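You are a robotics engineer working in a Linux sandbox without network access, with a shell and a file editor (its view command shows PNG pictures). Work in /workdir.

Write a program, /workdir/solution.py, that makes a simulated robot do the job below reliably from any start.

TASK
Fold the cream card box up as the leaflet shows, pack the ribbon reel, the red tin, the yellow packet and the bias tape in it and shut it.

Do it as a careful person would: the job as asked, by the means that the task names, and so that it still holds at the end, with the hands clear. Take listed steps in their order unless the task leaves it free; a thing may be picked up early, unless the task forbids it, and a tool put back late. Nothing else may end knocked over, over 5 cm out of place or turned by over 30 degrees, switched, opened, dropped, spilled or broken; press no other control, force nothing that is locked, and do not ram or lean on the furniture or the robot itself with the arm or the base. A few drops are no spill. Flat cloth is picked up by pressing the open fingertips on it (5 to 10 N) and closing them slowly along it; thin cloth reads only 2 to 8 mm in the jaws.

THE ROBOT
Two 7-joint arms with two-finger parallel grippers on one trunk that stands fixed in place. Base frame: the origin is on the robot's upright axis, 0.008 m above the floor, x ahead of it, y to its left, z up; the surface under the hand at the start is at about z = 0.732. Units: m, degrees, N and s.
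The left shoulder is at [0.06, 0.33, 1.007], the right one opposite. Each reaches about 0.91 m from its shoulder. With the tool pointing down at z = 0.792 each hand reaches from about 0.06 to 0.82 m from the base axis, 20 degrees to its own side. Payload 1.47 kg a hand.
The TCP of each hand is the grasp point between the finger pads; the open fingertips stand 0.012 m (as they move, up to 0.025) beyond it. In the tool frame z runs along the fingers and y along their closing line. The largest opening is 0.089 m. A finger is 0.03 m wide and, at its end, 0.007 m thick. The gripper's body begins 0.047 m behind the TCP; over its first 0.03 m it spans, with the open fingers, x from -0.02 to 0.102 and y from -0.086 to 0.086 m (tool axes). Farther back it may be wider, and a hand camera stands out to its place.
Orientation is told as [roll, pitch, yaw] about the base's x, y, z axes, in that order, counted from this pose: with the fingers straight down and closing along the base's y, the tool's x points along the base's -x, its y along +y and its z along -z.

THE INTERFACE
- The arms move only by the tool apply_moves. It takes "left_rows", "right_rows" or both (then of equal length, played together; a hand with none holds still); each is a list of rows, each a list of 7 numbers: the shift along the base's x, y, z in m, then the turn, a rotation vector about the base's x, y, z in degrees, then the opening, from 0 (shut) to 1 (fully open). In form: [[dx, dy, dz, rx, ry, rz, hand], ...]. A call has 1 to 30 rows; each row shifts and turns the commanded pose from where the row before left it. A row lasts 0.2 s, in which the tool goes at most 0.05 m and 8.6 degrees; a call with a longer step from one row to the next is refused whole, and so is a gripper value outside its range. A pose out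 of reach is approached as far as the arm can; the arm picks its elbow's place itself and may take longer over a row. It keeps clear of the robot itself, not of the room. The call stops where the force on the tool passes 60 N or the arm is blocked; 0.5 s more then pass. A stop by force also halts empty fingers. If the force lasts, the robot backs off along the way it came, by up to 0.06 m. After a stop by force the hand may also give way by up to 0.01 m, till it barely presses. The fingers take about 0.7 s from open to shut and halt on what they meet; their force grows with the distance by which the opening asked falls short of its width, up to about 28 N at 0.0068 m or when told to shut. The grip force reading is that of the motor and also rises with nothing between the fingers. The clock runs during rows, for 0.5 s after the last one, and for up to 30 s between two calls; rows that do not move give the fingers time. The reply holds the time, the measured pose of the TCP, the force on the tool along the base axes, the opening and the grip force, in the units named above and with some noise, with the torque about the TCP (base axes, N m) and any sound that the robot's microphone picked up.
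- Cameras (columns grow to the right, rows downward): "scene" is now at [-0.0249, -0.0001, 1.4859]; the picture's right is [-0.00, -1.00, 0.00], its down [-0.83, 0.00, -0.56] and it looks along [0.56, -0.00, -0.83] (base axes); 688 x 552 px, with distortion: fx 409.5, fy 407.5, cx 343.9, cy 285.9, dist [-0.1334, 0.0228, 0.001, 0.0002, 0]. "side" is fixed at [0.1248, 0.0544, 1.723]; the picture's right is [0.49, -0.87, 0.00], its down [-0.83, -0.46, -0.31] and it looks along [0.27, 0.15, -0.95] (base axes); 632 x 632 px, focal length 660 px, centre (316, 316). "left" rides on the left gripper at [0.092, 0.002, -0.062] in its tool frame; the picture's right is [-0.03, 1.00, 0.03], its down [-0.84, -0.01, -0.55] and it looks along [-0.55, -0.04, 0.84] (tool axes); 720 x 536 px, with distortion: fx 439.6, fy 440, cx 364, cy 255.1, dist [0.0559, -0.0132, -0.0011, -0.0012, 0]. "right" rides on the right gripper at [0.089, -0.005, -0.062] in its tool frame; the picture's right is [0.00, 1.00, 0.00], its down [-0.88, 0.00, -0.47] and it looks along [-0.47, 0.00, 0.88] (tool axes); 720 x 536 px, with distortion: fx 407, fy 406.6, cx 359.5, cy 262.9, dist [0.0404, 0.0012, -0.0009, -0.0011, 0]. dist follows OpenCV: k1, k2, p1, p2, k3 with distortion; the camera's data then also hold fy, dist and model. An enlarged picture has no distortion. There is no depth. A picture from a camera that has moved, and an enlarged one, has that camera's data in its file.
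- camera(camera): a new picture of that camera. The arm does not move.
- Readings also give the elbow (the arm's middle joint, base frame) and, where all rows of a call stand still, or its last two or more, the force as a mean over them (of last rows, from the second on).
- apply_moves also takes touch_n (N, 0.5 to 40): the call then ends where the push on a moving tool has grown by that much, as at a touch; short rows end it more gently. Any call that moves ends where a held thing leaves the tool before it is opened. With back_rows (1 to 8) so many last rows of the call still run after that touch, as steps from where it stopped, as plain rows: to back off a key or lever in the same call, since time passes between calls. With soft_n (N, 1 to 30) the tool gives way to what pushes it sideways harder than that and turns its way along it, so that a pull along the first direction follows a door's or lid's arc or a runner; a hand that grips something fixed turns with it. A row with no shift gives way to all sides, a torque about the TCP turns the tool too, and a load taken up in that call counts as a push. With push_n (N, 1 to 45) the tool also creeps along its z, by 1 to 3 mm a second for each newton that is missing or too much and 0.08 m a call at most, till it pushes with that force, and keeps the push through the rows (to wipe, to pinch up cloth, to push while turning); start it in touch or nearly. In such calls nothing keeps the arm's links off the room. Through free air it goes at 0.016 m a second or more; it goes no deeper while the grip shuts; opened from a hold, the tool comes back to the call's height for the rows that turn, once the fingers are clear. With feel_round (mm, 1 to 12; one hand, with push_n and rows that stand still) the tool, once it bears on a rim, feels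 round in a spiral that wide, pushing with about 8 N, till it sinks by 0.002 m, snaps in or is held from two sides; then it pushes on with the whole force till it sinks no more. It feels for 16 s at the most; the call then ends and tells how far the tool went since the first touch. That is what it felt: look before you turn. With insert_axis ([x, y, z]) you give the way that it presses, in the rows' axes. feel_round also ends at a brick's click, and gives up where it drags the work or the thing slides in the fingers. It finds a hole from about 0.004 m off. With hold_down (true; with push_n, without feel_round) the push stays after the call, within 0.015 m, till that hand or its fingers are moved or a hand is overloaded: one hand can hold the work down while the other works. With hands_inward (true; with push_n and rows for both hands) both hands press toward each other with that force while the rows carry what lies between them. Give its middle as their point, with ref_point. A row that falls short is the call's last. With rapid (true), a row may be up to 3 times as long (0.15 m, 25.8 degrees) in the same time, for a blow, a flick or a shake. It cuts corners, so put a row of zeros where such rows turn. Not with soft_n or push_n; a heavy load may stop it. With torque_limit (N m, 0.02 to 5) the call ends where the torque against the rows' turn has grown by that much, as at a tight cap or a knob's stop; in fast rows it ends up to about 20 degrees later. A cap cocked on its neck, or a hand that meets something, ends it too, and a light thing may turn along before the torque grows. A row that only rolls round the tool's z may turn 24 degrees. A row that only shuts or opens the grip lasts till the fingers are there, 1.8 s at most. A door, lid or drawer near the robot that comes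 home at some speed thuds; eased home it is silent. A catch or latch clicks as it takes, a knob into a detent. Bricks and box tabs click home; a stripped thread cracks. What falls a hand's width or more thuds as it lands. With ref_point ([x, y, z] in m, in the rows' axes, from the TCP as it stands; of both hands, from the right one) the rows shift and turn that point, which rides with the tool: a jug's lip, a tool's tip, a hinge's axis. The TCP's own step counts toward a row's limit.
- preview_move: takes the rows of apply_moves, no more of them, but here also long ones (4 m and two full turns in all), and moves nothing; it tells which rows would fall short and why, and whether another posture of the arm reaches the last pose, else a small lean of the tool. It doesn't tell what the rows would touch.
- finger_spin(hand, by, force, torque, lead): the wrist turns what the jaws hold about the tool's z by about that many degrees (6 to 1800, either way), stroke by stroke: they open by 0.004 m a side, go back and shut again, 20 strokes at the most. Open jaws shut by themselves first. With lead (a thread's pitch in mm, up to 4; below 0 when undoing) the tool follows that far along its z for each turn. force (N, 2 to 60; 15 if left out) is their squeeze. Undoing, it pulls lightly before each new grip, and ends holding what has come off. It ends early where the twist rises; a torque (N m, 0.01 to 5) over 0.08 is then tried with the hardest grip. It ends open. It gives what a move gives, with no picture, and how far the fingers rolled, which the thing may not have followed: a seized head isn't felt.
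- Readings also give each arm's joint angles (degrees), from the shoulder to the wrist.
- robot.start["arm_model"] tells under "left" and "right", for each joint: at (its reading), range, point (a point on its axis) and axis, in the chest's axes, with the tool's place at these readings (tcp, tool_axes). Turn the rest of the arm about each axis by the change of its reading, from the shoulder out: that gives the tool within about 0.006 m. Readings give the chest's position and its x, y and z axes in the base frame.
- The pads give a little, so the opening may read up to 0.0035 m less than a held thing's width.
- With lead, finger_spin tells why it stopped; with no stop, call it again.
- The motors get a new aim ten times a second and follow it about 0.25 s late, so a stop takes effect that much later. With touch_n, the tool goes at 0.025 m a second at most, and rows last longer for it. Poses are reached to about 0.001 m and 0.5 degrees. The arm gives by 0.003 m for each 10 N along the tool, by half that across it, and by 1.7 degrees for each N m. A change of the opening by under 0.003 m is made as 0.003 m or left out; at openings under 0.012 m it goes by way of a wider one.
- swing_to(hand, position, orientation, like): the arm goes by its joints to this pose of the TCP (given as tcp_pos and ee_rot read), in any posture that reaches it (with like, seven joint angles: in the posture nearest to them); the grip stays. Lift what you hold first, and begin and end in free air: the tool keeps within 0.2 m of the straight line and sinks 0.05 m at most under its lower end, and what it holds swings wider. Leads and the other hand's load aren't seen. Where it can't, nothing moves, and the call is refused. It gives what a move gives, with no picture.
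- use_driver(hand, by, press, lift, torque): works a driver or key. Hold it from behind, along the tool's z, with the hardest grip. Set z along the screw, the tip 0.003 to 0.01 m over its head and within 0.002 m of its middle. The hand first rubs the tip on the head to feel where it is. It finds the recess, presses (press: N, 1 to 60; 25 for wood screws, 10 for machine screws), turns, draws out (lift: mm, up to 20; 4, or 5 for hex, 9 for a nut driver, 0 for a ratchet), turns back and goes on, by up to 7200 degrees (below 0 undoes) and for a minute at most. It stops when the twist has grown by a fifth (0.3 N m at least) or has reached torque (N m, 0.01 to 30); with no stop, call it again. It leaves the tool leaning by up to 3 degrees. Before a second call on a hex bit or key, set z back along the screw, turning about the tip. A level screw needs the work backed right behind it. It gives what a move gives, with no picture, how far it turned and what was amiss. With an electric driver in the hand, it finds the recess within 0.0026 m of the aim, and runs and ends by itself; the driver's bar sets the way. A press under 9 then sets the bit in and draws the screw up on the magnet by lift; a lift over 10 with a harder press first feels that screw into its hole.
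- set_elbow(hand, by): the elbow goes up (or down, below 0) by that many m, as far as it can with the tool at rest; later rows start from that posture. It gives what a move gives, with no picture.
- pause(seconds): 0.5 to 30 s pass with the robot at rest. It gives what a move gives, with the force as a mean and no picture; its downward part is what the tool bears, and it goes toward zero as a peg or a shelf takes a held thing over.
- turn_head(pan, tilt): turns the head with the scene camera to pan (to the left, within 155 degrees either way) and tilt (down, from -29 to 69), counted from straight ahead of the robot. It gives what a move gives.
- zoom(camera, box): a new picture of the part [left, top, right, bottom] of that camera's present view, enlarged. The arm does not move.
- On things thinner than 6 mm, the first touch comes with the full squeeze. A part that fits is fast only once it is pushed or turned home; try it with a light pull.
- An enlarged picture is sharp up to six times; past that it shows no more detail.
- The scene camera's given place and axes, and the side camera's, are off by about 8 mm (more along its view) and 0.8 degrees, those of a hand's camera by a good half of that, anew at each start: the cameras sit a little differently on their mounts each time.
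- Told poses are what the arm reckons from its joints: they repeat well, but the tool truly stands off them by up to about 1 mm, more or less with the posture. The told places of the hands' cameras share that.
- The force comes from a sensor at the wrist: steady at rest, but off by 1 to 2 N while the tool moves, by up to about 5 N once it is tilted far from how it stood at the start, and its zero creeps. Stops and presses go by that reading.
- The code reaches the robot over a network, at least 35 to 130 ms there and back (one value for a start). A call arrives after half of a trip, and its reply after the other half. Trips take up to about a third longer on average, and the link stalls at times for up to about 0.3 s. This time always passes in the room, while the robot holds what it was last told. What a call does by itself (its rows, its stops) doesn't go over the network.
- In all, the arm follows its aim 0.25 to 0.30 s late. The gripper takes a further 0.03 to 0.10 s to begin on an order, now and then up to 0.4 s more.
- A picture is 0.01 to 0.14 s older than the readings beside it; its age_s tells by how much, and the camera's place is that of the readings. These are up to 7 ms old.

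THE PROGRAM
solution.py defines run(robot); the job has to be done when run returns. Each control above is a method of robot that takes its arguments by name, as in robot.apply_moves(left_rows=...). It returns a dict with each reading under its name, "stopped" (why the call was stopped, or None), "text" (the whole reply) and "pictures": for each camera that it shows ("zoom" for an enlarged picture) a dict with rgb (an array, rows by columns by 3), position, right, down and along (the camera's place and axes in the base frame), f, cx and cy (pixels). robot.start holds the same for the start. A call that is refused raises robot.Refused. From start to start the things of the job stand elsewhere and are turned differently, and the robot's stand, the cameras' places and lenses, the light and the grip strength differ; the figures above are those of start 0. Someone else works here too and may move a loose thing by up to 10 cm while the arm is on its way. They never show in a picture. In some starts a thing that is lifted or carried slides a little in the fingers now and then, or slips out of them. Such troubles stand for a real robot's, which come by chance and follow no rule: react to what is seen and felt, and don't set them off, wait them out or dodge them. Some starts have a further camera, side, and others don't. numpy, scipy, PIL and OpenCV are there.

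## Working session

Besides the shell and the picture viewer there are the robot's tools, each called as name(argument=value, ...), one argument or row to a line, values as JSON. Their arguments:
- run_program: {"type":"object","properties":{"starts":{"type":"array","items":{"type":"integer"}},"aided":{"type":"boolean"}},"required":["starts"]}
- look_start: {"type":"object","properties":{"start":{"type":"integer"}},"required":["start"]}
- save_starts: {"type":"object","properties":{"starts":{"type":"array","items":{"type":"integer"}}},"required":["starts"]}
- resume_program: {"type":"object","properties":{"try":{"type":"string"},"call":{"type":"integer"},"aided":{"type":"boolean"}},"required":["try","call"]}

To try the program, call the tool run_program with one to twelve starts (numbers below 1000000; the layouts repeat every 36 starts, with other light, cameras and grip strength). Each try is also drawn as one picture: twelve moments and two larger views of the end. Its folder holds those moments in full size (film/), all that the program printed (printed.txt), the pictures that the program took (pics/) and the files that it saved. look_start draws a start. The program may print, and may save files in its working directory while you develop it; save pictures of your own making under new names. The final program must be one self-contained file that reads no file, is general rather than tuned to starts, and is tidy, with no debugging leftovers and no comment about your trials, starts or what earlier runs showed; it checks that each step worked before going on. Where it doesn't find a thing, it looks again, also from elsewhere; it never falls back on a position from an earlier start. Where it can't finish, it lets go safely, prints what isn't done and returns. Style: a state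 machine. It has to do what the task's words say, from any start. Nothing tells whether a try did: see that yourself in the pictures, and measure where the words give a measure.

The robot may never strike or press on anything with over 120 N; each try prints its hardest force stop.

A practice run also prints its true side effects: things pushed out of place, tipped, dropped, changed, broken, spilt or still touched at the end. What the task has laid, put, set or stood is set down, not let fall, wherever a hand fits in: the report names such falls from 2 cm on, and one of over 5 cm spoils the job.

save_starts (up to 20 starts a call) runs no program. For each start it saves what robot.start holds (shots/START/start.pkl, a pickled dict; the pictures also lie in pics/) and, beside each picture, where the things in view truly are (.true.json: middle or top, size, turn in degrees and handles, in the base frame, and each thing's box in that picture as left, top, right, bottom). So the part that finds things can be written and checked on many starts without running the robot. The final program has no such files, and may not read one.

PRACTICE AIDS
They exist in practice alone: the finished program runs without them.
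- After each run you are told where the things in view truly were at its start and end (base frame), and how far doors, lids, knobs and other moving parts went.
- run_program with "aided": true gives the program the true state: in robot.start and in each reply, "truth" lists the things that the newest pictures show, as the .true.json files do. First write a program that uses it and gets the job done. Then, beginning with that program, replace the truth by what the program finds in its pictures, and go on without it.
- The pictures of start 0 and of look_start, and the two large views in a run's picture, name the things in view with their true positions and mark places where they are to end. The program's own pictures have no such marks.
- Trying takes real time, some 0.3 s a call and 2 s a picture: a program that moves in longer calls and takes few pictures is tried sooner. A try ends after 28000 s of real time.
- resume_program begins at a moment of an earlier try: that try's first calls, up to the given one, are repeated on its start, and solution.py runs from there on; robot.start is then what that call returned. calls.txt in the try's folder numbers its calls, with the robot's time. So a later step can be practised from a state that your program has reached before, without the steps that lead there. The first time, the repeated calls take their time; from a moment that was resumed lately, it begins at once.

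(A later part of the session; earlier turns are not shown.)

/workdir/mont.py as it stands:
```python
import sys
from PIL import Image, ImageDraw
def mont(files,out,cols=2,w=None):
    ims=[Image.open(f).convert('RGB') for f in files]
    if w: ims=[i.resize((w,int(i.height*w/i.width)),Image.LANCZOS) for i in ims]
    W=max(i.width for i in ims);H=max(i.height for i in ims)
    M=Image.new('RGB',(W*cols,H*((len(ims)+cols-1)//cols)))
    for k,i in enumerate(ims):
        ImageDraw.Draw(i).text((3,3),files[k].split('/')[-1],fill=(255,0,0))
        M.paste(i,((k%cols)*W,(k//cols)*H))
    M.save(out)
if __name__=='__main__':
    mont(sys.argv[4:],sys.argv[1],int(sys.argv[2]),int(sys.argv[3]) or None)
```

run_program(
  starts=[22,58,94,12],
  aided=true,
)

```text
start 22: the program ran to its end; ended at 62 s after 27 calls; force stops 0; side effects: notions box is still touched; notions box left side is still touched; picture: runs/016_start22/film.png
truly, at the start (base frame, m): cream card box middle [0.445, 0.124, 0.734], turned -7.0 degrees; ribbon reel middle [0.332, -0.173, 0.742], turned -69.0 degrees; cream card box inside top [0.445, 0.126, 0.736], turned -7.0 degrees; red tin middle [0.593, -0.119, 0.741], turned 35.0 degrees; yellow packet middle [0.392, -0.145, 0.741], turned -53.0 degrees; bias tape middle [0.491, -0.148, 0.741], turned -74.0 degrees; cream card box back wall middle [0.457, 0.231, 0.734], turned to -0.0 degrees (shut 90.0, open 0.0); cream card box left side middle [0.332, 0.137, 0.734], turned to -0.0 degrees (shut 90.0, open 0.0); cream card box left back ear middle [0.345, 0.244, 0.734], turned to 0.0 degrees (shut 90.0, open 0.0); cream card box right side middle [0.557, 0.111, 0.734], turned to -0.0 degrees (shut 90.0,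 open 0.0); cream card box front wall middle [0.432, 0.016, 0.734], turned to -0.0 degrees (shut 90.0, open 0.0); cream card box right back ear middle [0.569, 0.218, 0.734], turned to 0.0 degrees (shut 90.0, open 0.0); cream card box wall top middle [0.429, -0.013, 0.734], turned to -0.0 degrees (shut 90.0, open 0.0); cream card box left front ear middle [0.32, 0.03, 0.734], turned to -0.0 degrees (shut 90.0, open 0.0); cream card box lid middle [0.469, 0.334, 0.734], turned to 0.0 degrees (shut 90.0, open 0.0); cream card box right front ear middle [0.545, 0.004, 0.734], turned to -0.0 degrees (shut 90.0, open 0.0)
truly, at the end (base frame, m): cream card box middle [0.443, 0.124, 0.734], turned -6.0 degrees; ribbon reel middle [0.332, -0.173, 0.742], turned -69.0 degrees; cream card box inside top [0.443, 0.126, 0.736], turned -6.0 degrees; red tin middle [0.593, -0.119, 0.741], turned 35.0 degrees; yellow packet middle [0.392, -0.145, 0.741], turned -53.0 degrees; bias tape middle [0.491, -0.148, 0.741], turned -74.0 degrees; cream card box left side middle [0.33, 0.136, 0.734], turned to -0.0 degrees (shut 90.0, open 0.0); cream card box right side middle [0.555, 0.113, 0.735], turned to 2.1 degrees (shut 90.0, open 0.0); cream card box left back ear middle [0.342, 0.243, 0.734], turned to 0.0 degrees (shut 90.0, open 0.0); cream card box right back ear middle [0.566, 0.22, 0.735], turned to 0.0 degrees (shut 90.0, open 0.0); cream card box left front ear middle [0.319, 0.029, 0.734], turned to 0.0 degrees (shut 90.0, open 0.0); cream card box right front ear middle [0.544, 0.006, 0.735], turned to 0.0 degrees (shut 90.0, open 0.0); cream card box back wall middle [0.454, 0.232, 0.734], turned to 0.0 degrees (shut 90.0, open 0.0); cream card box front wall middle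 [0.432, 0.017, 0.734], turned to 0.0 degrees (shut 90.0, open 0.0); cream card box wall top middle [0.429, -0.013, 0.734], turned to -0.0 degrees (shut 90.0, open 0.0); cream card box inner wall middle [0.426, -0.042, 0.734], turned to -0.0 degrees (shut 90.0, open 0.0)
truly, parts that move: cream card box back wall turns from 90 (shut) to 0 (open) degrees: -0 at the start, -0 to -0 on the way, 0 at the end; cream card box left side turns from 90 (shut) to 0 (open) degrees: -0 at the start, -0 to 0.1 on the way, -0 at the end; cream card box left back ear turns from 90 (shut) to 0 (open) degrees: 0 at the start, 0 to 0 on the way, 0 at the end; cream card box right side turns from 90 (shut) to 0 (open) degrees: -0 at the start, -0 to 17.9 on the way, 2.1 at the end; cream card box front wall turns from 90 (shut) to 0 (open) degrees: -0 at the start, -0 to -0 on the way, 0 at the end; cream card box right back ear turns from 90 (shut) to 0 (open) degrees: 0 at the start, 0 to 0 on the way, 0 at the end; cream card box wall top turns from 90 (shut) to 0 (open) degrees: -0 at the start, -0 to -0 on the way, -0 at the end; cream card box left front ear turns from 90 (shut) to 0 (open) degrees: -0 at the start, -0 to -0 on the way, 0 at the end

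start 58: the program ran to its end; ended at 62 s after 27 calls; force stops 0; side effects: notions box is still touched; notions box right side is still touched; notions box left side is still touched; picture: runs/016_start58/film.png
truly, at the start (base frame, m): cream card box middle [0.445, 0.124, 0.734], turned -7.0 degrees; ribbon reel middle [0.332, -0.173, 0.742], turned -69.0 degrees; cream card box inside top [0.445, 0.126, 0.736], turned -7.0 degrees; red tin middle [0.593, -0.119, 0.741], turned 35.0 degrees; yellow packet middle [0.392, -0.145, 0.741], turned -53.0 degrees; bias tape middle [0.491, -0.148, 0.741], turned -74.0 degrees; cream card box back wall middle [0.457, 0.231, 0.734], turned to -0.0 degrees (shut 90.0, open 0.0); cream card box left side middle [0.332, 0.137, 0.734], turned to -0.0 degrees (shut 90.0, open 0.0); cream card box right side middle [0.557, 0.111, 0.734], turned to -0.0 degrees (shut 90.0, open 0.0); cream card box front wall middle [0.432, 0.016, 0.734], turned to -0.0 degrees (shut 90.0, open 0.0); cream card box left back ear middle [0.345, 0.244, 0.734], turned to 0.0 degrees (shut 90.0, open 0.0); cream card box right back ear middle [0.569, 0.218, 0.734], turned to 0.0 degrees (shut 90.0, open 0.0); cream card box wall top middle [0.429, -0.013, 0.734], turned to -0.0 degrees (shut 90.0, open 0.0); cream card box left front ear middle [0.32, 0.03, 0.734], turned to -0.0 degrees (shut 90.0, open 0.0); cream card box right front ear middle [0.545, 0.004, 0.734], turned to -0.0 degrees (shut 90.0, open 0.0); cream card box inner wall middle [0.426, -0.043, 0.734], turned to -0.0 degrees (shut 90.0, open 0.0)
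truly, at the end (base frame, m): cream card box middle [0.442, 0.137, 0.734], turned -4.0 degrees; ribbon reel middle [0.332, -0.173, 0.742], turned -69.0 degrees; cream card box inside top [0.442, 0.139, 0.736], turned -4.0 degrees; red tin middle [0.593, -0.119, 0.741], turned 35.0 degrees; yellow packet middle [0.392, -0.145, 0.741], turned -53.0 degrees; bias tape middle [0.491, -0.148, 0.741], turned -74.0 degrees; cream card box left side middle [0.329, 0.145, 0.734], turned to -0.0 degrees (shut 90.0, open 0.0); cream card box right side middle [0.548, 0.13, 0.752], turned to 42.0 degrees (shut 90.0, open 0.0); cream card box right front ear middle [0.54, 0.022, 0.752], turned to 0.0 degrees (shut 90.0, open 0.0); cream card box left front ear middle [0.321, 0.038, 0.734], turned to 0.2 degrees (shut 90.0, open 0.0); cream card box left back ear middle [0.337, 0.253, 0.734], turned to 0.3 degrees (shut 90.0, open 0.0); cream card box right back ear middle [0.556, 0.237, 0.752], turned to 0.0 degrees (shut 90.0, open 0.0); cream card box front wall middle [0.434, 0.029, 0.734], turned to 0.5 degrees (shut 90.0, open 0.0); cream card box back wall middle [0.45, 0.245, 0.734], turned to 0.0 degrees (shut 90.0, open 0.0); cream card box wall top middle [0.432, -0.001, 0.735], turned to -0.0 degrees (shut 90.0, open 0.0); cream card box inner wall middle [0.43, -0.03, 0.735], turned to -0.0 degrees (shut 90.0, open 0.0)
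truly, parts that move: cream card box back wall turns from 90 (shut) to 0 (open) degrees: -0 at the start, -0 to 1.1 on the way, 0 at the end; cream card box left side turns from 90 (shut) to 0 (open) degrees: -0 at the start, -0 to 3.3 on the way, -0 at the end; cream card box right side turns from 90 (shut) to 0 (open) degrees: -0 at the start, -0 to 42 on the way, 42 at the end; cream card box front wall turns from 90 (shut) to 0 (open) degrees: -0 at the start, -0 to 0.5 on the way, 0.5 at the end; cream card box left back ear turns from 90 (shut) to 0 (open) degrees: 0 at the start, 0 to 0.3 on the way, 0.3 at the end; cream card box right back ear turns from 90 (shut) to 0 (open) degrees: 0 at the start, 0 to 0 on the way, 0 at the end; cream card box wall top turns from 90 (shut) to 0 (open) degrees: -0 at the start, -0 to -0 on the way, -0 at the end; cream card box left front ear turns from 90 (shut) to 0 (open) degrees: -0 at the start, -0 to 0.2 on the way, 0.2 at the end

start 94: the program ran to its end; ended at 59 s after 25 calls; force stops 0; side effects: notions box is still touched; notions box right side is still touched; notions box left side is still touched; picture: runs/016_start94/film.png
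truly, at the start (base frame, m): cream card box middle [0.445, 0.124, 0.734], turned -7.0 degrees; ribbon reel middle [0.332, -0.173, 0.742], turned -69.0 degrees; cream card box inside top [0.445, 0.126, 0.736], turned -7.0 degrees; red tin middle [0.593, -0.119, 0.741], turned 35.0 degrees; yellow packet middle [0.392, -0.145, 0.741], turned -53.0 degrees; bias tape middle [0.491, -0.148, 0.741], turned -74.0 degrees; cream card box back wall middle [0.457, 0.231, 0.734], turned to -0.0 degrees (shut 90.0, open 0.0); cream card box left side middle [0.332, 0.137, 0.734], turned to -0.0 degrees (shut 90.0, open 0.0); cream card box right side middle [0.557, 0.111, 0.734], turned to -0.0 degrees (shut 90.0, open 0.0); cream card box front wall middle [0.432, 0.016, 0.734], turned to -0.0 degrees (shut 90.0, open 0.0); cream card box left back ear middle [0.345, 0.244, 0.734], turned to 0.0 degrees (shut 90.0, open 0.0); cream card box right back ear middle [0.569, 0.218, 0.734], turned to 0.0 degrees (shut 90.0, open 0.0); cream card box wall top middle [0.429, -0.013, 0.734], turned to -0.0 degrees (shut 90.0, open 0.0); cream card box left front ear middle [0.32, 0.03, 0.734], turned to -0.0 degrees (shut 90.0, open 0.0); cream card box inner wall middle [0.426, -0.043, 0.734], turned to -0.0 degrees (shut 90.0, open 0.0); cream card box right front ear middle [0.545, 0.004, 0.734], turned to -0.0 degrees (shut 90.0, open 0.0)
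truly, at the end (base frame, m): cream card box middle [0.445, 0.125, 0.734], turned -6.0 degrees; ribbon reel middle [0.332, -0.173, 0.742], turned -69.0 degrees; cream card box inside top [0.445, 0.126, 0.736], turned -6.0 degrees; red tin middle [0.593, -0.119, 0.741], turned 35.0 degrees; yellow packet middle [0.392, -0.145, 0.741], turned -53.0 degrees; bias tape middle [0.491, -0.148, 0.741], turned -74.0 degrees; cream card box left side middle [0.332, 0.137, 0.734], turned to -0.0 degrees (shut 90.0, open 0.0); cream card box right side middle [0.55, 0.113, 0.752], turned to 43.0 degrees (shut 90.0, open 0.0); cream card box right back ear middle [0.562, 0.22, 0.752], turned to 0.0 degrees (shut 90.0, open 0.0); cream card box left front ear middle [0.321, 0.03, 0.734], turned to 0.3 degrees (shut 90.0, open 0.0); cream card box left back ear middle [0.345, 0.244, 0.734], turned to 0.1 degrees (shut 90.0, open 0.0); cream card box right front ear middle [0.538, 0.006, 0.752], turned to 0.0 degrees (shut 90.0, open 0.0); cream card box back wall middle [0.457, 0.232, 0.734], turned to 0.0 degrees (shut 90.0, open 0.0); cream card box front wall middle [0.433, 0.017, 0.734], turned to 0.0 degrees (shut 90.0, open 0.0); cream card box wall top middle [0.429, -0.013, 0.734], turned to -0.0 degrees (shut 90.0, open 0.0); cream card box inner wall middle [0.426, -0.042, 0.734], turned to -0.0 degrees (shut 90.0, open 0.0)
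truly, parts that move: cream card box back wall turns from 90 (shut) to 0 (open) degrees: -0 at the start, -0 to -0 on the way, 0 at the end; cream card box left side turns from 90 (shut) to 0 (open) degrees: -0 at the start, -0 to -0 on the way, -0 at the end; cream card box right side turns from 90 (shut) to 0 (open) degrees: -0 at the start, -0 to 43 on the way, 43 at the end; cream card box front wall turns from 90 (shut) to 0 (open) degrees: -0 at the start, -0 to -0 on the way, 0 at the end; cream card box left back ear turns from 90 (shut) to 0 (open) degrees: 0 at the start, 0 to 0.1 on the way, 0.1 at the end; cream card box right back ear turns from 90 (shut) to 0 (open) degrees: 0 at the start, 0 to 0 on the way, 0 at the end; cream card box wall top turns from 90 (shut) to 0 (open) degrees: -0 at the start, -0 to -0 on the way, -0 at the end; cream card box left front ear turns from 90 (shut) to 0 (open) degrees: -0 at the start, -0 to 0.3 on the way, 0.3 at the end

start 12: the program ran to its end; ended at 60 s after 25 calls; force stops 0; side effects: notions box is still touched; notions box right side is still touched; notions box left side is still touched; picture: runs/016_start12/film.png
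truly, at the start (base frame, m): cream card box middle [0.416, 0.115, 0.733], turned -1.0 degrees; ribbon reel middle [0.551, -0.164, 0.741], turned -68.0 degrees; cream card box inside top [0.416, 0.117, 0.734], turned -1.0 degrees; red tin middle [0.431, -0.237, 0.74], turned -45.0 degrees; yellow packet middle [0.578, -0.232, 0.74], turned -11.0 degrees; bias tape middle [0.377, -0.128, 0.74], turned 127.0 degrees; cream card box left side middle [0.303, 0.118, 0.733], turned to -0.0 degrees (shut 90.0, open 0.0); cream card box front wall middle [0.414, 0.007, 0.733], turned to -0.0 degrees (shut 90.0, open 0.0); cream card box left front ear middle [0.301, 0.01, 0.733], turned to -0.0 degrees (shut 90.0, open 0.0); cream card box wall top middle [0.413, -0.023, 0.733], turned to -0.0 degrees (shut 90.0, open 0.0); cream card box back wall middle [0.418, 0.224, 0.733], turned to -0.0 degrees (shut 90.0, open 0.0); cream card box left back ear middle [0.305, 0.225, 0.733], turned to 0.0 degrees (shut 90.0, open 0.0); cream card box right side middle [0.529, 0.113, 0.733], turned to -0.0 degrees (shut 90.0, open 0.0); cream card box inner wall middle [0.413, -0.052, 0.733], turned to -0.0 degrees (shut 90.0, open 0.0); cream card box right front ear middle [0.527, 0.006, 0.733], turned to -0.0 degrees (shut 90.0, open 0.0); cream card box right back ear middle [0.531, 0.221, 0.733], turned to 0.0 degrees (shut 90.0, open 0.0)
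truly, at the end (base frame, m): cream card box middle [0.415, 0.129, 0.733], turned 2.0 degrees; ribbon reel middle [0.551, -0.164, 0.741], turned -68.0 degrees; cream card box inside top [0.415, 0.131, 0.734], turned 2.0 degrees; red tin middle [0.431, -0.237, 0.74], turned -45.0 degrees; yellow packet middle [0.578, -0.232, 0.74], turned -11.0 degrees; bias tape middle [0.377, -0.128, 0.74], turned 127.0 degrees; cream card box left side middle [0.302, 0.125, 0.733], turned to -0.0 degrees (shut 90.0, open 0.0); cream card box right side middle [0.521, 0.133, 0.751], turned to 44.2 degrees (shut 90.0, open 0.0); cream card box right front ear middle [0.524, 0.025, 0.751], turned to 0.0 degrees (shut 90.0, open 0.0); cream card box left front ear middle [0.306, 0.018, 0.733], turned to 0.2 degrees (shut 90.0, open 0.0); cream card box left back ear middle [0.298, 0.233, 0.733], turned to 0.1 degrees (shut 90.0, open 0.0); cream card box right back ear middle [0.517, 0.24, 0.751], turned to 0.0 degrees (shut 90.0, open 0.0); cream card box front wall middle [0.419, 0.021, 0.733], turned to 0.2 degrees (shut 90.0, open 0.0); cream card box back wall middle [0.411, 0.237, 0.733], turned to 0.0 degrees (shut 90.0, open 0.0); cream card box wall top middle [0.42, -0.009, 0.733], turned to -0.0 degrees (shut 90.0, open 0.0); cream card box inner wall middle [0.421, -0.038, 0.733], turned to -0.0 degrees (shut 90.0, open 0.0)
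truly, parts that move: cream card box left side turns from 90 (shut) to 0 (open) degrees: -0 at the start, -0 to 1.7 on the way, -0 at the end; cream card box front wall turns from 90 (shut) to 0 (open) degrees: -0 at the start, -0 to 0.2 on the way, 0.2 at the end; cream card box left front ear turns from 90 (shut) to 0 (open) degrees: -0 at the start, -0 to 0.2 on the way, 0.2 at the end; cream card box wall top turns from 90 (shut) to 0 (open) degrees: -0 at the start, -0 to -0 on the way, -0 at the end; cream card box back wall turns from 90 (shut) to 0 (open) degrees: -0 at the start, -0 to 0.6 on the way, 0 at the end; cream card box left back ear turns from 90 (shut) to 0 (open) degrees: 0 at the start, 0 to 0.1 on the way, 0.1 at the end; cream card box right side turns from 90 (shut) to 0 (open) degrees: -0 at the start, -0 to 44.2 on the way, 44.2 at the end; cream card box inner wall turns from 90 (shut) to 0 (open) degrees: -0 at the start, -0 to -0 on the way, -0 at the end
```

```bash
cd /workdir; for D in $(ls -d runs/* | tail -4); do echo $D; cat $D/log.txt; done
```

```text
runs/016_start12
hold(was 0) [-92.4 4.6 8.1] F[-5.9 -8.8 38.2] box [2. 4. 2.] -1 0
table (5.1 -0.7|r-0.0 t-4.2 y-2.9|0.0)
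card (-18.7 1.3|r-0.1 t-3.5 y-2.1|-0.0)
edge (-0.6 -0.1|r8.6 t0.2 y-4.7|3.7)
d 10 (-0.7 -1.2|r16.0 t1.1 y-2.0|3.6)(-1.0 -0.8|r15.0 t2.5 y-1.9|8.8)(-1.1 1.1|r15.3 t2.9 y-1.9|10.9)(-1.5 2.7|r15.5 t3.4 y-1.9|13.6)(-1.5 5.4|r16.1 t3.5 y-2.2|15.2)(-0.7 -1.4|r11.7 t4.1 y-1.3|31.2)(-0.5 -1.1|r10.3 t4.0 y-1.0|44.2)
runs/016_start22
hold(was 0) [-89.7 10.6 -28.4] F[ 2.6 5.5 10.3] box [0. 0. 1.] -7 0
table (6.6 -0.4|r-0.2 t-4.7 y-2.7|0.0)
card (-17.6 1.6|r-0.2 t-2.9 y-2.0|-0.0)
edge (-4.0 2.3|r0.6 t-4.7 y-0.7|-0.0)
d 10 (-2.5 -0.0|r12.2 t0.6 y-0.6|1.3)(-2.8 0.0|r11.6 t2.2 y-0.7|7.1)(-2.9 -0.2|r11.3 t2.7 y-0.8|10.7)(-3.3 0.2|r10.9 t3.8 y-0.7|14.0)(-3.6 0.8|r10.4 t4.1 y-0.0|17.9)(-15.8 18.4|r-0.4 t0.1 y-0.1|2.1)(-23.2 27.9|r-0.2 t0.3 y0.1|2.1)
runs/016_start58
hold(was 1) [-93.2 6.9 7.3] F[-1.8 -0.9 36.5] box [3. 6. 1.] -6 0
table (6.2 -0.3|r-0.1 t-4.3 y-2.7|0.0)
card (-17.7 1.8|r-0.1 t-3.4 y-2.0|-0.0)
edge (-1.6 0.2|r6.8 t0.8 y-4.8|3.1)
d 10 (-2.9 -1.3|r13.2 t1.2 y-1.2|3.6)(-2.8 -1.4|r13.0 t2.7 y-1.3|9.0)(-2.8 -0.1|r12.5 t3.4 y-1.3|11.5)(-3.3 3.0|r12.4 t3.3 y-1.5|12.2)(-4.1 6.5|r12.7 t3.2 y-1.3|12.9)(-6.0 11.4|r13.7 t3.5 y-1.3|15.9)(-4.4 -1.6|r7.9 t4.0 y-1.6|42.0)
runs/016_start94
hold(was 0) [-94.7 0.4 7. ] F[ -6.3 -16.9 38.8] box [0. 0. 1.] -7 0
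table (5.7 -1.3|r-0.3 t-3.0 y-1.7|-0.0)
card (-18.4 1.6|r-0.1 t-2.8 y-1.9|-0.0)
edge (-4.1 2.3|r-0.3 t-2.9 y-1.7|-0.0)
d 10 (-0.4 -0.2|r15.1 t0.7 y-2.0|2.6)(-0.5 -0.1|r14.7 t2.6 y-1.8|8.8)(-0.6 -0.3|r15.0 t3.4 y-1.8|12.1)(-0.3 -0.2|r14.3 t4.3 y-1.7|16.0)(-0.4 -0.5|r12.6 t4.3 y-1.8|20.5)(-0.8 -0.5|r11.7 t4.2 y-0.9|29.4)(-0.3 -0.5|r10.5 t4.1 y0.1|43.0)
```

```bash
cd /workdir && ls && cat dev/lib0.py
```

```text
dev
last.sh
m.png
m2.png
mont.py
pics
runs
shots
solution.py
start0
summ.py
import numpy as np, cv2, pickle
from scipy.spatial.transform import Rotation as Rot
np.set_printoptions(precision=4,suppress=True,linewidth=200)
R0=np.diag([-1.,1,-1])
def rv(v): return Rot.from_rotvec(np.radians(v)).as_matrix()
def Rz(a): return rv([0,0,a])
def Rx(a): return rv([a,0,0])
def Ry(a): return rv([0,a,0])
def unit(v): v=np.array(v,float); return v/np.linalg.norm(v)
def frame(z,x):
    z=unit(z); x=np.array(x,float); x=unit(x-z*(x@z)); return np.c_[x,np.cross(z,x),z]
class Bot:
    def __init__(s,robot):
        s.r=robot; s.last=robot.start; s.cmd={}; s.T={}
        for h in('left','right'): s.sync(h); 
        s.g={h:min(1,s.last[h+'_width']/0.0889) for h in('left','right')}
        s.note(robot.start)
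    def note(s,r):
        s.last={**s.last,**r}
        for t in r.get('truth',[]) if isinstance(r.get('truth',[]),list) else r['truth']['things']: s.T[t['name'].replace('cream card box','box').replace('box ','')]=t
        return r
    def pose(s,h):
        return np.array(s.last[h+'_tcp_pos'],float),Rot.from_euler('xyz',s.last[h+'_ee_rot'],degrees=True).as_matrix()@R0
    def sync(s,h): s.cmd[h]=s.pose(h)
    def F(s,h): return np.array(s.last[h+'_force'])
    def rows(s,h,wps,step=0.04,turn=8):
        p,R=s.cmd[h]; g=s.g[h]; out=[]
        for w in wps:
            p2=p if w[0] is None else np.array(w[0],float); R2=R if len(w)<2 or w[1] is None else w[1]; g2=g if len(w)<3 or w[2] is None else w[2]
            d=p2-p; t=Rot.from_matrix(R2@R.T).as_rotvec(degrees=True)
            n=int(max(1,np.ceil(np.linalg.norm(d)/step-1e-6),np.ceil(np.linalg.norm(t)/turn-1e-6)))
            out+=[[*map(float,d/n),*map(float,t/n),float(g2)]]*n
            p,R,g=p2,R2,g2
        return out,(p,R),g
    def go(s,left=None,right=None,step=0.04,turn=8,**kw):
        P={h:s.rows(h,w,step,turn) for h,w in(('left',left),('right',right)) if w}
        n=max(len(v[0]) for v in P.values())
        for h,v in P.items(): v[0].extend([[0,0,0,0,0,0,v[2]]]*(n-len(v[0])))
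        for i in range(0,n,30):
            r=s.note(s.r.apply_moves(**{h+'_rows':v[0][i:i+30] for h,v in P.items()},**kw))
            if r['stopped']: break
        for h,v in P.items():
            s.cmd[h]=v[1]; s.g[h]=v[2]
            if r['stopped'] or 'out of reach' in r['text'] or 'push_n' in kw or 'soft_n' in kw: s.sync(h)
        for l in r['text'].split('\n'):
            if l.split(':')[0] not in KNOWN and 'as much as was asked' not in l and not l.startswith(('left_','right_','left joints','right joints')): print('  TEXT',l[:150])
        return r
    def show(s,tag,h,*names):
        p,R=s.pose(h)
        print(tag,'t',s.last['time_s'],h,p,'err',(p-s.cmd[h][0])*1000,'F',s.F(h),'w',s.last[h+'_width'],{n:s.T[n].get('now',s.T[n].get('centre')) for n in names if n in s.T})
    def cam(s,c): return s.note(s.r.camera(camera=c))['pictures'][c]
    def zoom(s,c,pic,P,rad):
        x,y=proj(pic,np.array([P]))[0]; h,w=pic['rgb'].shape[:2]
        k=rad*pic['f']/((np.array(P)-pic['position'])@pic['along'])
        return s.note(s.r.zoom(camera=c,box=[int(max(0,x-k*w/h)),int(max(0,y-k)),int(min(w,x+k*w/h)),int(min(h,y+k))]))['pictures']['zoom']
KNOWN={'time_s','chest position','chest axes','head pan, tilt','truth'}
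def proj(pic,P):
    Q=(np.asarray(P,float)-pic['position'])@np.array([pic['right'],pic['down'],pic['along']]).T
    x,y=Q[...,0]/Q[...,2],Q[...,1]/Q[...,2]
    if pic.get('dist') is not None:
        k1,k2,p1,p2,k3=pic['dist']; r=x*x+y*y; k=1+k1*r+k2*r*r+k3*r**3
        x,y=x*k+2*p1*x*y+p2*(r+2*x*x),y*k+p1*(r+2*y*y)+2*p2*x*y
    return np.stack([pic['f']*x+pic['cx'],pic.get('fy',pic['f'])*y+pic['cy']],-1)
def axrot(a,t):
    K=np.array([[0,-a[2],a[1]],[a[2],0,-a[0]],[-a[1],a[0],0]]); return np.eye(3)+np.sin(t)*K+(1-np.cos(t))*K@K
class Arm:
    def __init__(s,start,h):
        m=start['arm_model'][h]; C=np.array(start['chest axes']).T; o=np.array(start['chest position'])
        s.at=np.array(m['at']); s.rng=np.array(m['range']); s.pt=np.array(m['point'])@C.T+o
        s.ax=np.array([unit(a) for a in m['axis']])@C.T; s.tcp=C@m['tcp']+o; s.R=C@np.array(m['tool_axes']).T; s.h=h; s.sg=1 if h=='right' else -1
    def fk(s,q):
        R=np.eye(3); t=np.zeros(3); P=[];A=[]
        for a,p,d in zip(s.ax,s.pt,np.radians(q-s.at)):
            P.append(R@p+t); A.append(R@a); M=axrot(a,d); t=t+R@(p-M@p); R=R@M
        return R@s.tcp+t,R@s.R,np.array(P),np.array(A)
    def ik(s,p,R,q,n=60,pull=0.1):
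        q=np.array(q,float)
        for i in range(n):
            x,M,P,A=s.fk(q); e=np.r_[p-x,0.3*Rot.from_matrix(R@M.T).as_rotvec()]
            J=np.vstack([np.cross(A,x-P).T,0.3*A.T]); Ji=J.T@np.linalg.inv(J@J.T+1e-4*np.eye(6))
            z=np.zeros(7); z[2]=-q[2]; 
            d=np.degrees(Ji@e)+(pull*(z-Ji@J@z) if i<n-5 else 0)
            q=np.clip(q+d*min(1,20/max(1e-9,abs(d).max())),s.rng[:,0]+2,s.rng[:,1]-2)
        return q,np.linalg.norm(e)
    def best(s,p,R):
        d=p-0.25*R[:,2]-s.pt[0]; a=s.sg*np.degrees(np.arctan2(d[1],d[0]))
        S=[s.ik(p,R,[a,10,0,100,0,70,j]) for j in(-120,0,120)]
        return min(S,key=lambda v:v[1]*1e4+abs(v[0][2])+abs(v[0][4])+0.2*abs(v[0][6]))
def swing(b,h,p,R):
    q,e=Arm(b.r.start if 'arm_model' in b.r.start else START,h).best(p,R)
    r=b.note(b.r.swing_to(hand=h,position=list(map(float,p)),orientation=list(map(float,Rot.from_matrix(R@R0).as_euler('xyz',degrees=True))),like=list(map(float,q))))
    (e>1e-3 or r['stopped']) and print('swing',h,q.round(),round(e,4),r[h+'_joint angles'],r['stopped']); b.cmd[h]=(np.array(p),R)
import sys
NAMES=['right side','left side','right front ear','left front ear','right back ear','left back ear','front wall','wall top','inner wall','back wall','lid','right lid wing','left lid wing','lid flap']
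SHORT='Sr Sl EFr EFl EBr EBl F T I B L Wr Wl Fl'.split()
def tipz(g): return 0.0243-0.0123*g**2.0 if g<1 else 0.012
class X:
    """experiment helper in the box frame (mm)"""
    def __init__(s,robot,z0):
        sys.stdout=open('log.txt','w',buffering=1)
        s.b=Bot(robot); s.z0=z0; s.prev={}
        if 'box' not in s.b.T: s.b.cam('side')
        s.loc()
    def loc(s):
        T={t['name']:t for t in s.b.last['truth']}; t=s.b.T['box']; s.c=np.array(t['centre']); s.c[2]=s.z0; s.B=Rz(t['yaw'])
    def W(s,u,v,w): return s.c+s.B@np.array([u,v,w])/1000
    def inv(s,p): return s.B.T@(p-s.c)*1000
    def ori(s,cam,lean=0,to=0):
        "camera heading, top leaning by lean toward heading to (box frame)"
        return s.B@rv(lean*np.array([-np.sin(np.radians(to)),np.cos(np.radians(to)),0]))@Rz(cam+180)@R0
    def at(s,P,R,g,off=None):
        off=np.array([0,0,tipz(g)]) if off is None else off
        return (s.W(*P)-R@off,R,g)
    def go(s,h,wps,**k): return s.b.go(**{h:wps},**k)
    def sh(s,tag,h=None,off=None):
        b=s.b; T={t['name'][15:]:t for t in b.last['truth']}; o=tag+' '
        if h:
            p,R=b.pose(h); off=np.array([0,0,tipz(b.g[h])]) if off is None else off
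            o+='%s F%s '%(s.inv(p+R@off).round(1),(s.B.T@b.F(h)).round(1))
        for n,k in zip(NAMES,SHORT):
            if n in T and abs(T[n]['now']-s.prev.get(k,0))>0.6: o+='%s=%.0f '%(k,T[n]['now']); s.prev[k]=T[n]['now']
        t=b.T['box']; st='box %s %g %g'%(s.inv(np.array(t['centre'])).round(),t['yaw'],t['tilt'])
        if st!=s.prev.get('box'): o+=st; s.prev['box']=st
        print(' '.join(o.split()))
    def up(s,h,w=130):
        p,R=s.b.cmd[h]; s.go(h,[([p[0],p[1],max(p[2],s.z0+w/1000)],R)])
    def travel(s,h,wp,w=130):
        s.up(h,w); p=np.array(wp[0]); p[2]=max(p[2],s.z0+w/1000)
        if Rot.from_matrix(wp[1]@s.b.cmd[h][1].T).magnitude()>0.9: swing(s.b,h,p,wp[1])
        s.go(h,[(p,wp[1],wp[2]),wp])
    def hold(s,h,u,v,R,g=1,N=18,w=3):
        low=16*abs(R[2,0])
        s.travel(h,s.at((u,v,w+low+5),R,g))
        s.go(h,[s.at((u,v,w+low-8),R,g)],step=0.001,touch_n=3)
        s.press(h,N)
    def press(s,h,N=18):
        F0=s.b.F(h)
        for i in range(3):
            F=s.b.F(h)
            if F[2]>N-2: break
            s.go(h,[(s.b.cmd[h][0]+np.array([F[0],F[1],F[2]-N])/1700,)]+[(None,)]*2)
        s.sh('hold(was %.0f)'%F0[2],h)
    def lift(s,h,hinge,out,L,cam,top,N=7,a1=60,drop=12):
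        "hinge (u,v); out = heading of the panel"
        d=np.array([np.cos(np.radians(out)),np.sin(np.radians(out)),0]); H=np.array([*hinge,0.]); Z=np.array([0,0,1.])
        R=s.ori(cam,3,out); off=np.array([0,0.0445*np.sign(R[:,1]@s.B@d),0.012]); b=s.b
        tip=lambda r,w: s.at(H+r*d+w*Z,R,1,off)
        s.travel(h,tip(L+6,6)); s.go(h,[tip(L+6,-2)],step=0.001,touch_n=3)
        p,M=b.pose(h); w0=s.inv(p+M@off)[2]; s.press('left' if h=='right' else 'right',20)
        for r in np.arange(L-1,L-12,-2):
            s.go(h,[tip(r,w0-1.3)]+[(None,)]*2)
            if b.F(h)@s.B@d>N: break
        s.sh('in %g'%(L-r),h,off)
        c,n=lambda a:np.cos(np.radians(a)),lambda a:np.sin(np.radians(a))
        s.go(h,[tip(r*c(a),w0+r*n(a)) for a in range(5,a1+1,5)]); s.sh('lifted',h,off); assert np.linalg.norm(b.F(h))>2
        s.go(h,[tip((L+3)*c(a1-15),(L+3)*n(a1-15)),tip(L+4,L*n(25)),tip(L+4,max(3,L*n(25)-drop))]); s.sh('off',h,off)
        s.go(h,[tip(L*c(a),max(3,1.5+L*n(a)-drop)) for a in range(30,min(top,90)+1,10)]); s.sh('90',h,off)
        if top>90:
            s.go(h,[tip((L-drop)*c(a),1.5+(L-drop)*n(a)) for a in np.linspace(100,top,7)]+[(None,)]); s.sh('over',h,off)
        return tip,off
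    def ear(s,h,su,sv,R,al=76,top=165):
        a=np.radians(al); e=np.array([su*np.cos(a),0,np.sin(a)]); n=np.array([-su*np.sin(a),0,np.cos(a)]); V=np.array([0,sv,0.])
        def P(be,gap=16):
            t=np.radians(be); p=np.array([su*86.5,sv*78.2,1.5])+38*e+35*(np.cos(t)*V+np.sin(t)*n)+gap*(np.sin(t)*V-np.cos(t)*n)
            return s.at((p[0],p[1],26+8*np.sin(t)),R,0)
        s.travel(h,P(0,32))
        for seg in (range(0,91,15),range(100,top+1,5)):
            s.go(h,[P(be) for be in seg]+[(None,)]); s.sh('ear',h)
        s.go(h,[P(be) for be in range(top,69,-15)]); s.sh('earback',h); s.up(h)
START={'arm_model': {'left': {'at': [73.5, -34.42, -54.3, 125.2, -27.97, 78.13, -149.19], 'range': [[-175.0, 175.0], [-116.0, 118.0], [-175.0, 175.0], [-3.0, 181.0], [-175.0, 175.0], [-95.0, 178.0], [-175.0, 175.0]], 'point': [[0.06, 0.33, 0.0], [0.06, 0.33, 0.0], [0.013, 0.4888, 0.2417], [0.061, 0.4767, 0.259], [0.3796, 0.329, 0.2554], [0.3796, 0.329, 0.2554], [0.4449, 0.2901, 0.1584]], 'axis': [[0.0, 0.0, -1.0], [0.9588, 0.284, 0.0], [0.1605, -0.5419, -0.825], [0.3693, 0.8081, -0.459], [-0.8405, 0.5012, 0.2061], [0.5121, 0.8589, -0.0001], [0.0003, -0.0001, 1.0]], 'slides': [False, False, False, False, False, False, False], 'tcp': [0.4448, 0.2901, 0.0086], 'tool_axes': [[-1.0, -0.0001, 0.0003], [-0.0001, 1.0, 0.0001], [-0.0003, 0.0001, -1.0]]}, 'right': {'at': [27.89, -5.28, 1.69, 115.91, 0.31, 69.46, -150.5], 'range': [[-175.0, 175.0], [-116.0, 118.0], [-175.0, 175.0], [-3.0, 181.0], [-175.0, 175.0], [-95.0, 178.0], [-175.0, 175.0]], 'point': [[0.06, -0.33, 0.0], [0.06, -0.33, 0.0], [0.0361, -0.3426, 0.2918], [0.0816, -0.3168, 0.2966], [0.3842, -0.1453, 0.2485], [0.3842, -0.1453, 0.2485], [0.4501, -0.1078, 0.1513]], 'axis': [[0.0, 0.0, 1.0], [-0.4677, 0.8839, 0.0], [-0.0814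, -0.0431, 0.9958], [-0.4935, 0.8697, -0.0027], [0.8145, 0.461, -0.3523], [-0.4918, 0.8707, 0.0024], [-0.0025, 0.0013, -1.0]], 'slides': [False, False, False, False, False, False, False], 'tcp': [0.4498, -0.1076, 0.0015], 'tool_axes': [[-1.0, 0.0007, 0.0025], [0.0007, 1.0, 0.0013], [-0.0025, 0.0013, -1.0]]}}, 'chest axes': [[1.0, -0.0004, 0.0], [0.0004, 1.0, 0.0], [0.0, 0.0, 1.0]], 'chest position': [-0.0001, 0.0, 1.007]}
```

```bash
cd /workdir && cat dev/e5.py && echo ------- && cat dev/e6.py && cat last.sh && cat summ.py && ls runs
```

```text
def run(robot):
    x=X(robot,0.7325); b=x.b
    swing(b,'left',x.W(0,200,250),x.ori(90)); swing(b,'right',x.W(0,-250,250),x.ori(90,30,-90))
    x.hold('right',0,-70,x.ori(90,40,-90),g=0.7)
    for su in (1,-1):
        x.loc()
        tip,off=x.lift('left',(su*86.5,25),90-90*su,53.2,90,143)
        x.go('left',[tip(0,45),tip(25,45)]); x.up('left'); x.sh('rest')
    b.cam('side')
    for su in (1,-1):
        x.loc(); x.ear('left',su,1,x.ori(90)); b.cam('left'); x.sh('rest')
    x.up('right'); x.travel('right',x.at((0,-200,130),x.ori(0),0))
    x.loc(); x.hold('left',0,110,x.ori(90,15,90)); b.cam('side')
    for su in (1,-1):
        x.loc(); x.ear('right',su,-1,x.ori(0)); x.sh('rest')
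    x.travel('right',x.at((0,-200,130),x.ori(0),0))
    pic=b.cam('scene'); b.zoom('scene',pic,x.W(0,0,20),0.17); x.sh('end')
-------
def run(robot):
    z0=[t for t in robot.start['truth'] if t['name']=='cream card box'][0]['foot_top_z'][0]
    x=X(robot,z0); b=x.b; h='left'
    swing(b,'left',x.W(0,200,250),x.ori(90)); swing(b,'right',x.W(0,-250,250),x.ori(-90,10,-90))
    c,n=lambda a:np.cos(np.radians(a)),lambda a:np.sin(np.radians(a))
    R=x.ori(90,2.5,0); off=np.array([0,0.0445,0.012])
    tip=lambda r,w,v=10: x.at((86.5+r,v,w),R,1,off)
    def st():
        p,M=b.pose(h); q=x.inv(p+M@off); F=x.B.T@(b.F(h)-F0); a=b.T['right side']['now']; return '(%.1f %.1f|r%.1f t%.1f y%.1f|%.1f)'%(q[0]-86.5-53.2*c(a),q[2]-53.2*n(a)-w0,F[0]*c(a)+F[2]*n(a),F[0]*n(a)-F[2]*c(a),F[1],a)
    x.travel(h,tip(59,6)); x.go(h,[(None,)]*3); F0=b.F(h); x.go(h,[tip(59,-4)],step=0.001,touch_n=3); b.cam('left')
    p,M=b.pose(h); w0=x.inv(p+M@off)[2]
    x.hold('right',-95,0,x.ori(-90,15,-90),g=0.5,N=38)
    x.go(h,[tip(59,w0-4,0),tip(59,w0-4,20)],step=0.002); print('table',st())
    x.go(h,[tip(59,w0+8,0),tip(35,w0+8,0),tip(35,w0-1,0),tip(35,w0-1,20)],step=0.002); print('card',st())
    x.go(h,[tip(35,w0+8,20),tip(58,w0+8,-5),tip(58,w0-1,-5),tip(49,w0-.5,-5),tip(49,w0,15)],step=0.002); print('edge',st())
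    x.go(h,[tip(58,w0,15)])
    for d in (10,):
        x.go(h,[tip(58,w0+8),tip(58,w0-1),(None,)]); x.go(h,[tip(53.2-d,w0-1.5),(None,)],step=0.002); o=st(); r=53.2-d
        for a in (5,10,15,20,30,45):
            x.go(h,[tip(r*c(a),w0+r*n(a))],step=0.004); o+=st()
        print('d',d,o)
#!/bin/bash
# last.sh ncols width npics : show log of the last run and montage its last pictures
cd /workdir; date; D=$(ls -d runs/* | tail -1); echo $D $(wc -l < $D/calls.txt) calls; cat $D/log.txt
[ -n "$1" ] && python3 mont.py m.png $1 $2 $(ls $D/pics/*.png | tail -$3)
import json,glob,pickle,numpy as np
for s in range(40):
    T={}
    for f in glob.glob(f'shots/{s}/pics/*.true.json'):
        for t in json.load(open(f))['things']: T[t['name']]=t
    d=pickle.load(open(f'shots/{s}/start.pkl','rb'))
    b=T['cream card box']
    print(s,b['centre'],b['size'],b['yaw'],T['cream card box inside']['size'],'lid',T.get('cream card box lid',{}).get('centre'),list(d['pictures']),d['left_tcp_pos'],d['right_tcp_pos'])
    print('     ',[(n,T[n]['centre'][:2],T[n]['size'],T[n]['yaw']) for n in T if not n.startswith('cream')])
003_start0
004_start0
005_start0
006_start0
007_start0
008_start0
009_start0
010_start0
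011_start0
012_start0
013_start22
014_start22
015_start22
016_start12
016_start22
016_start58
016_start94
```

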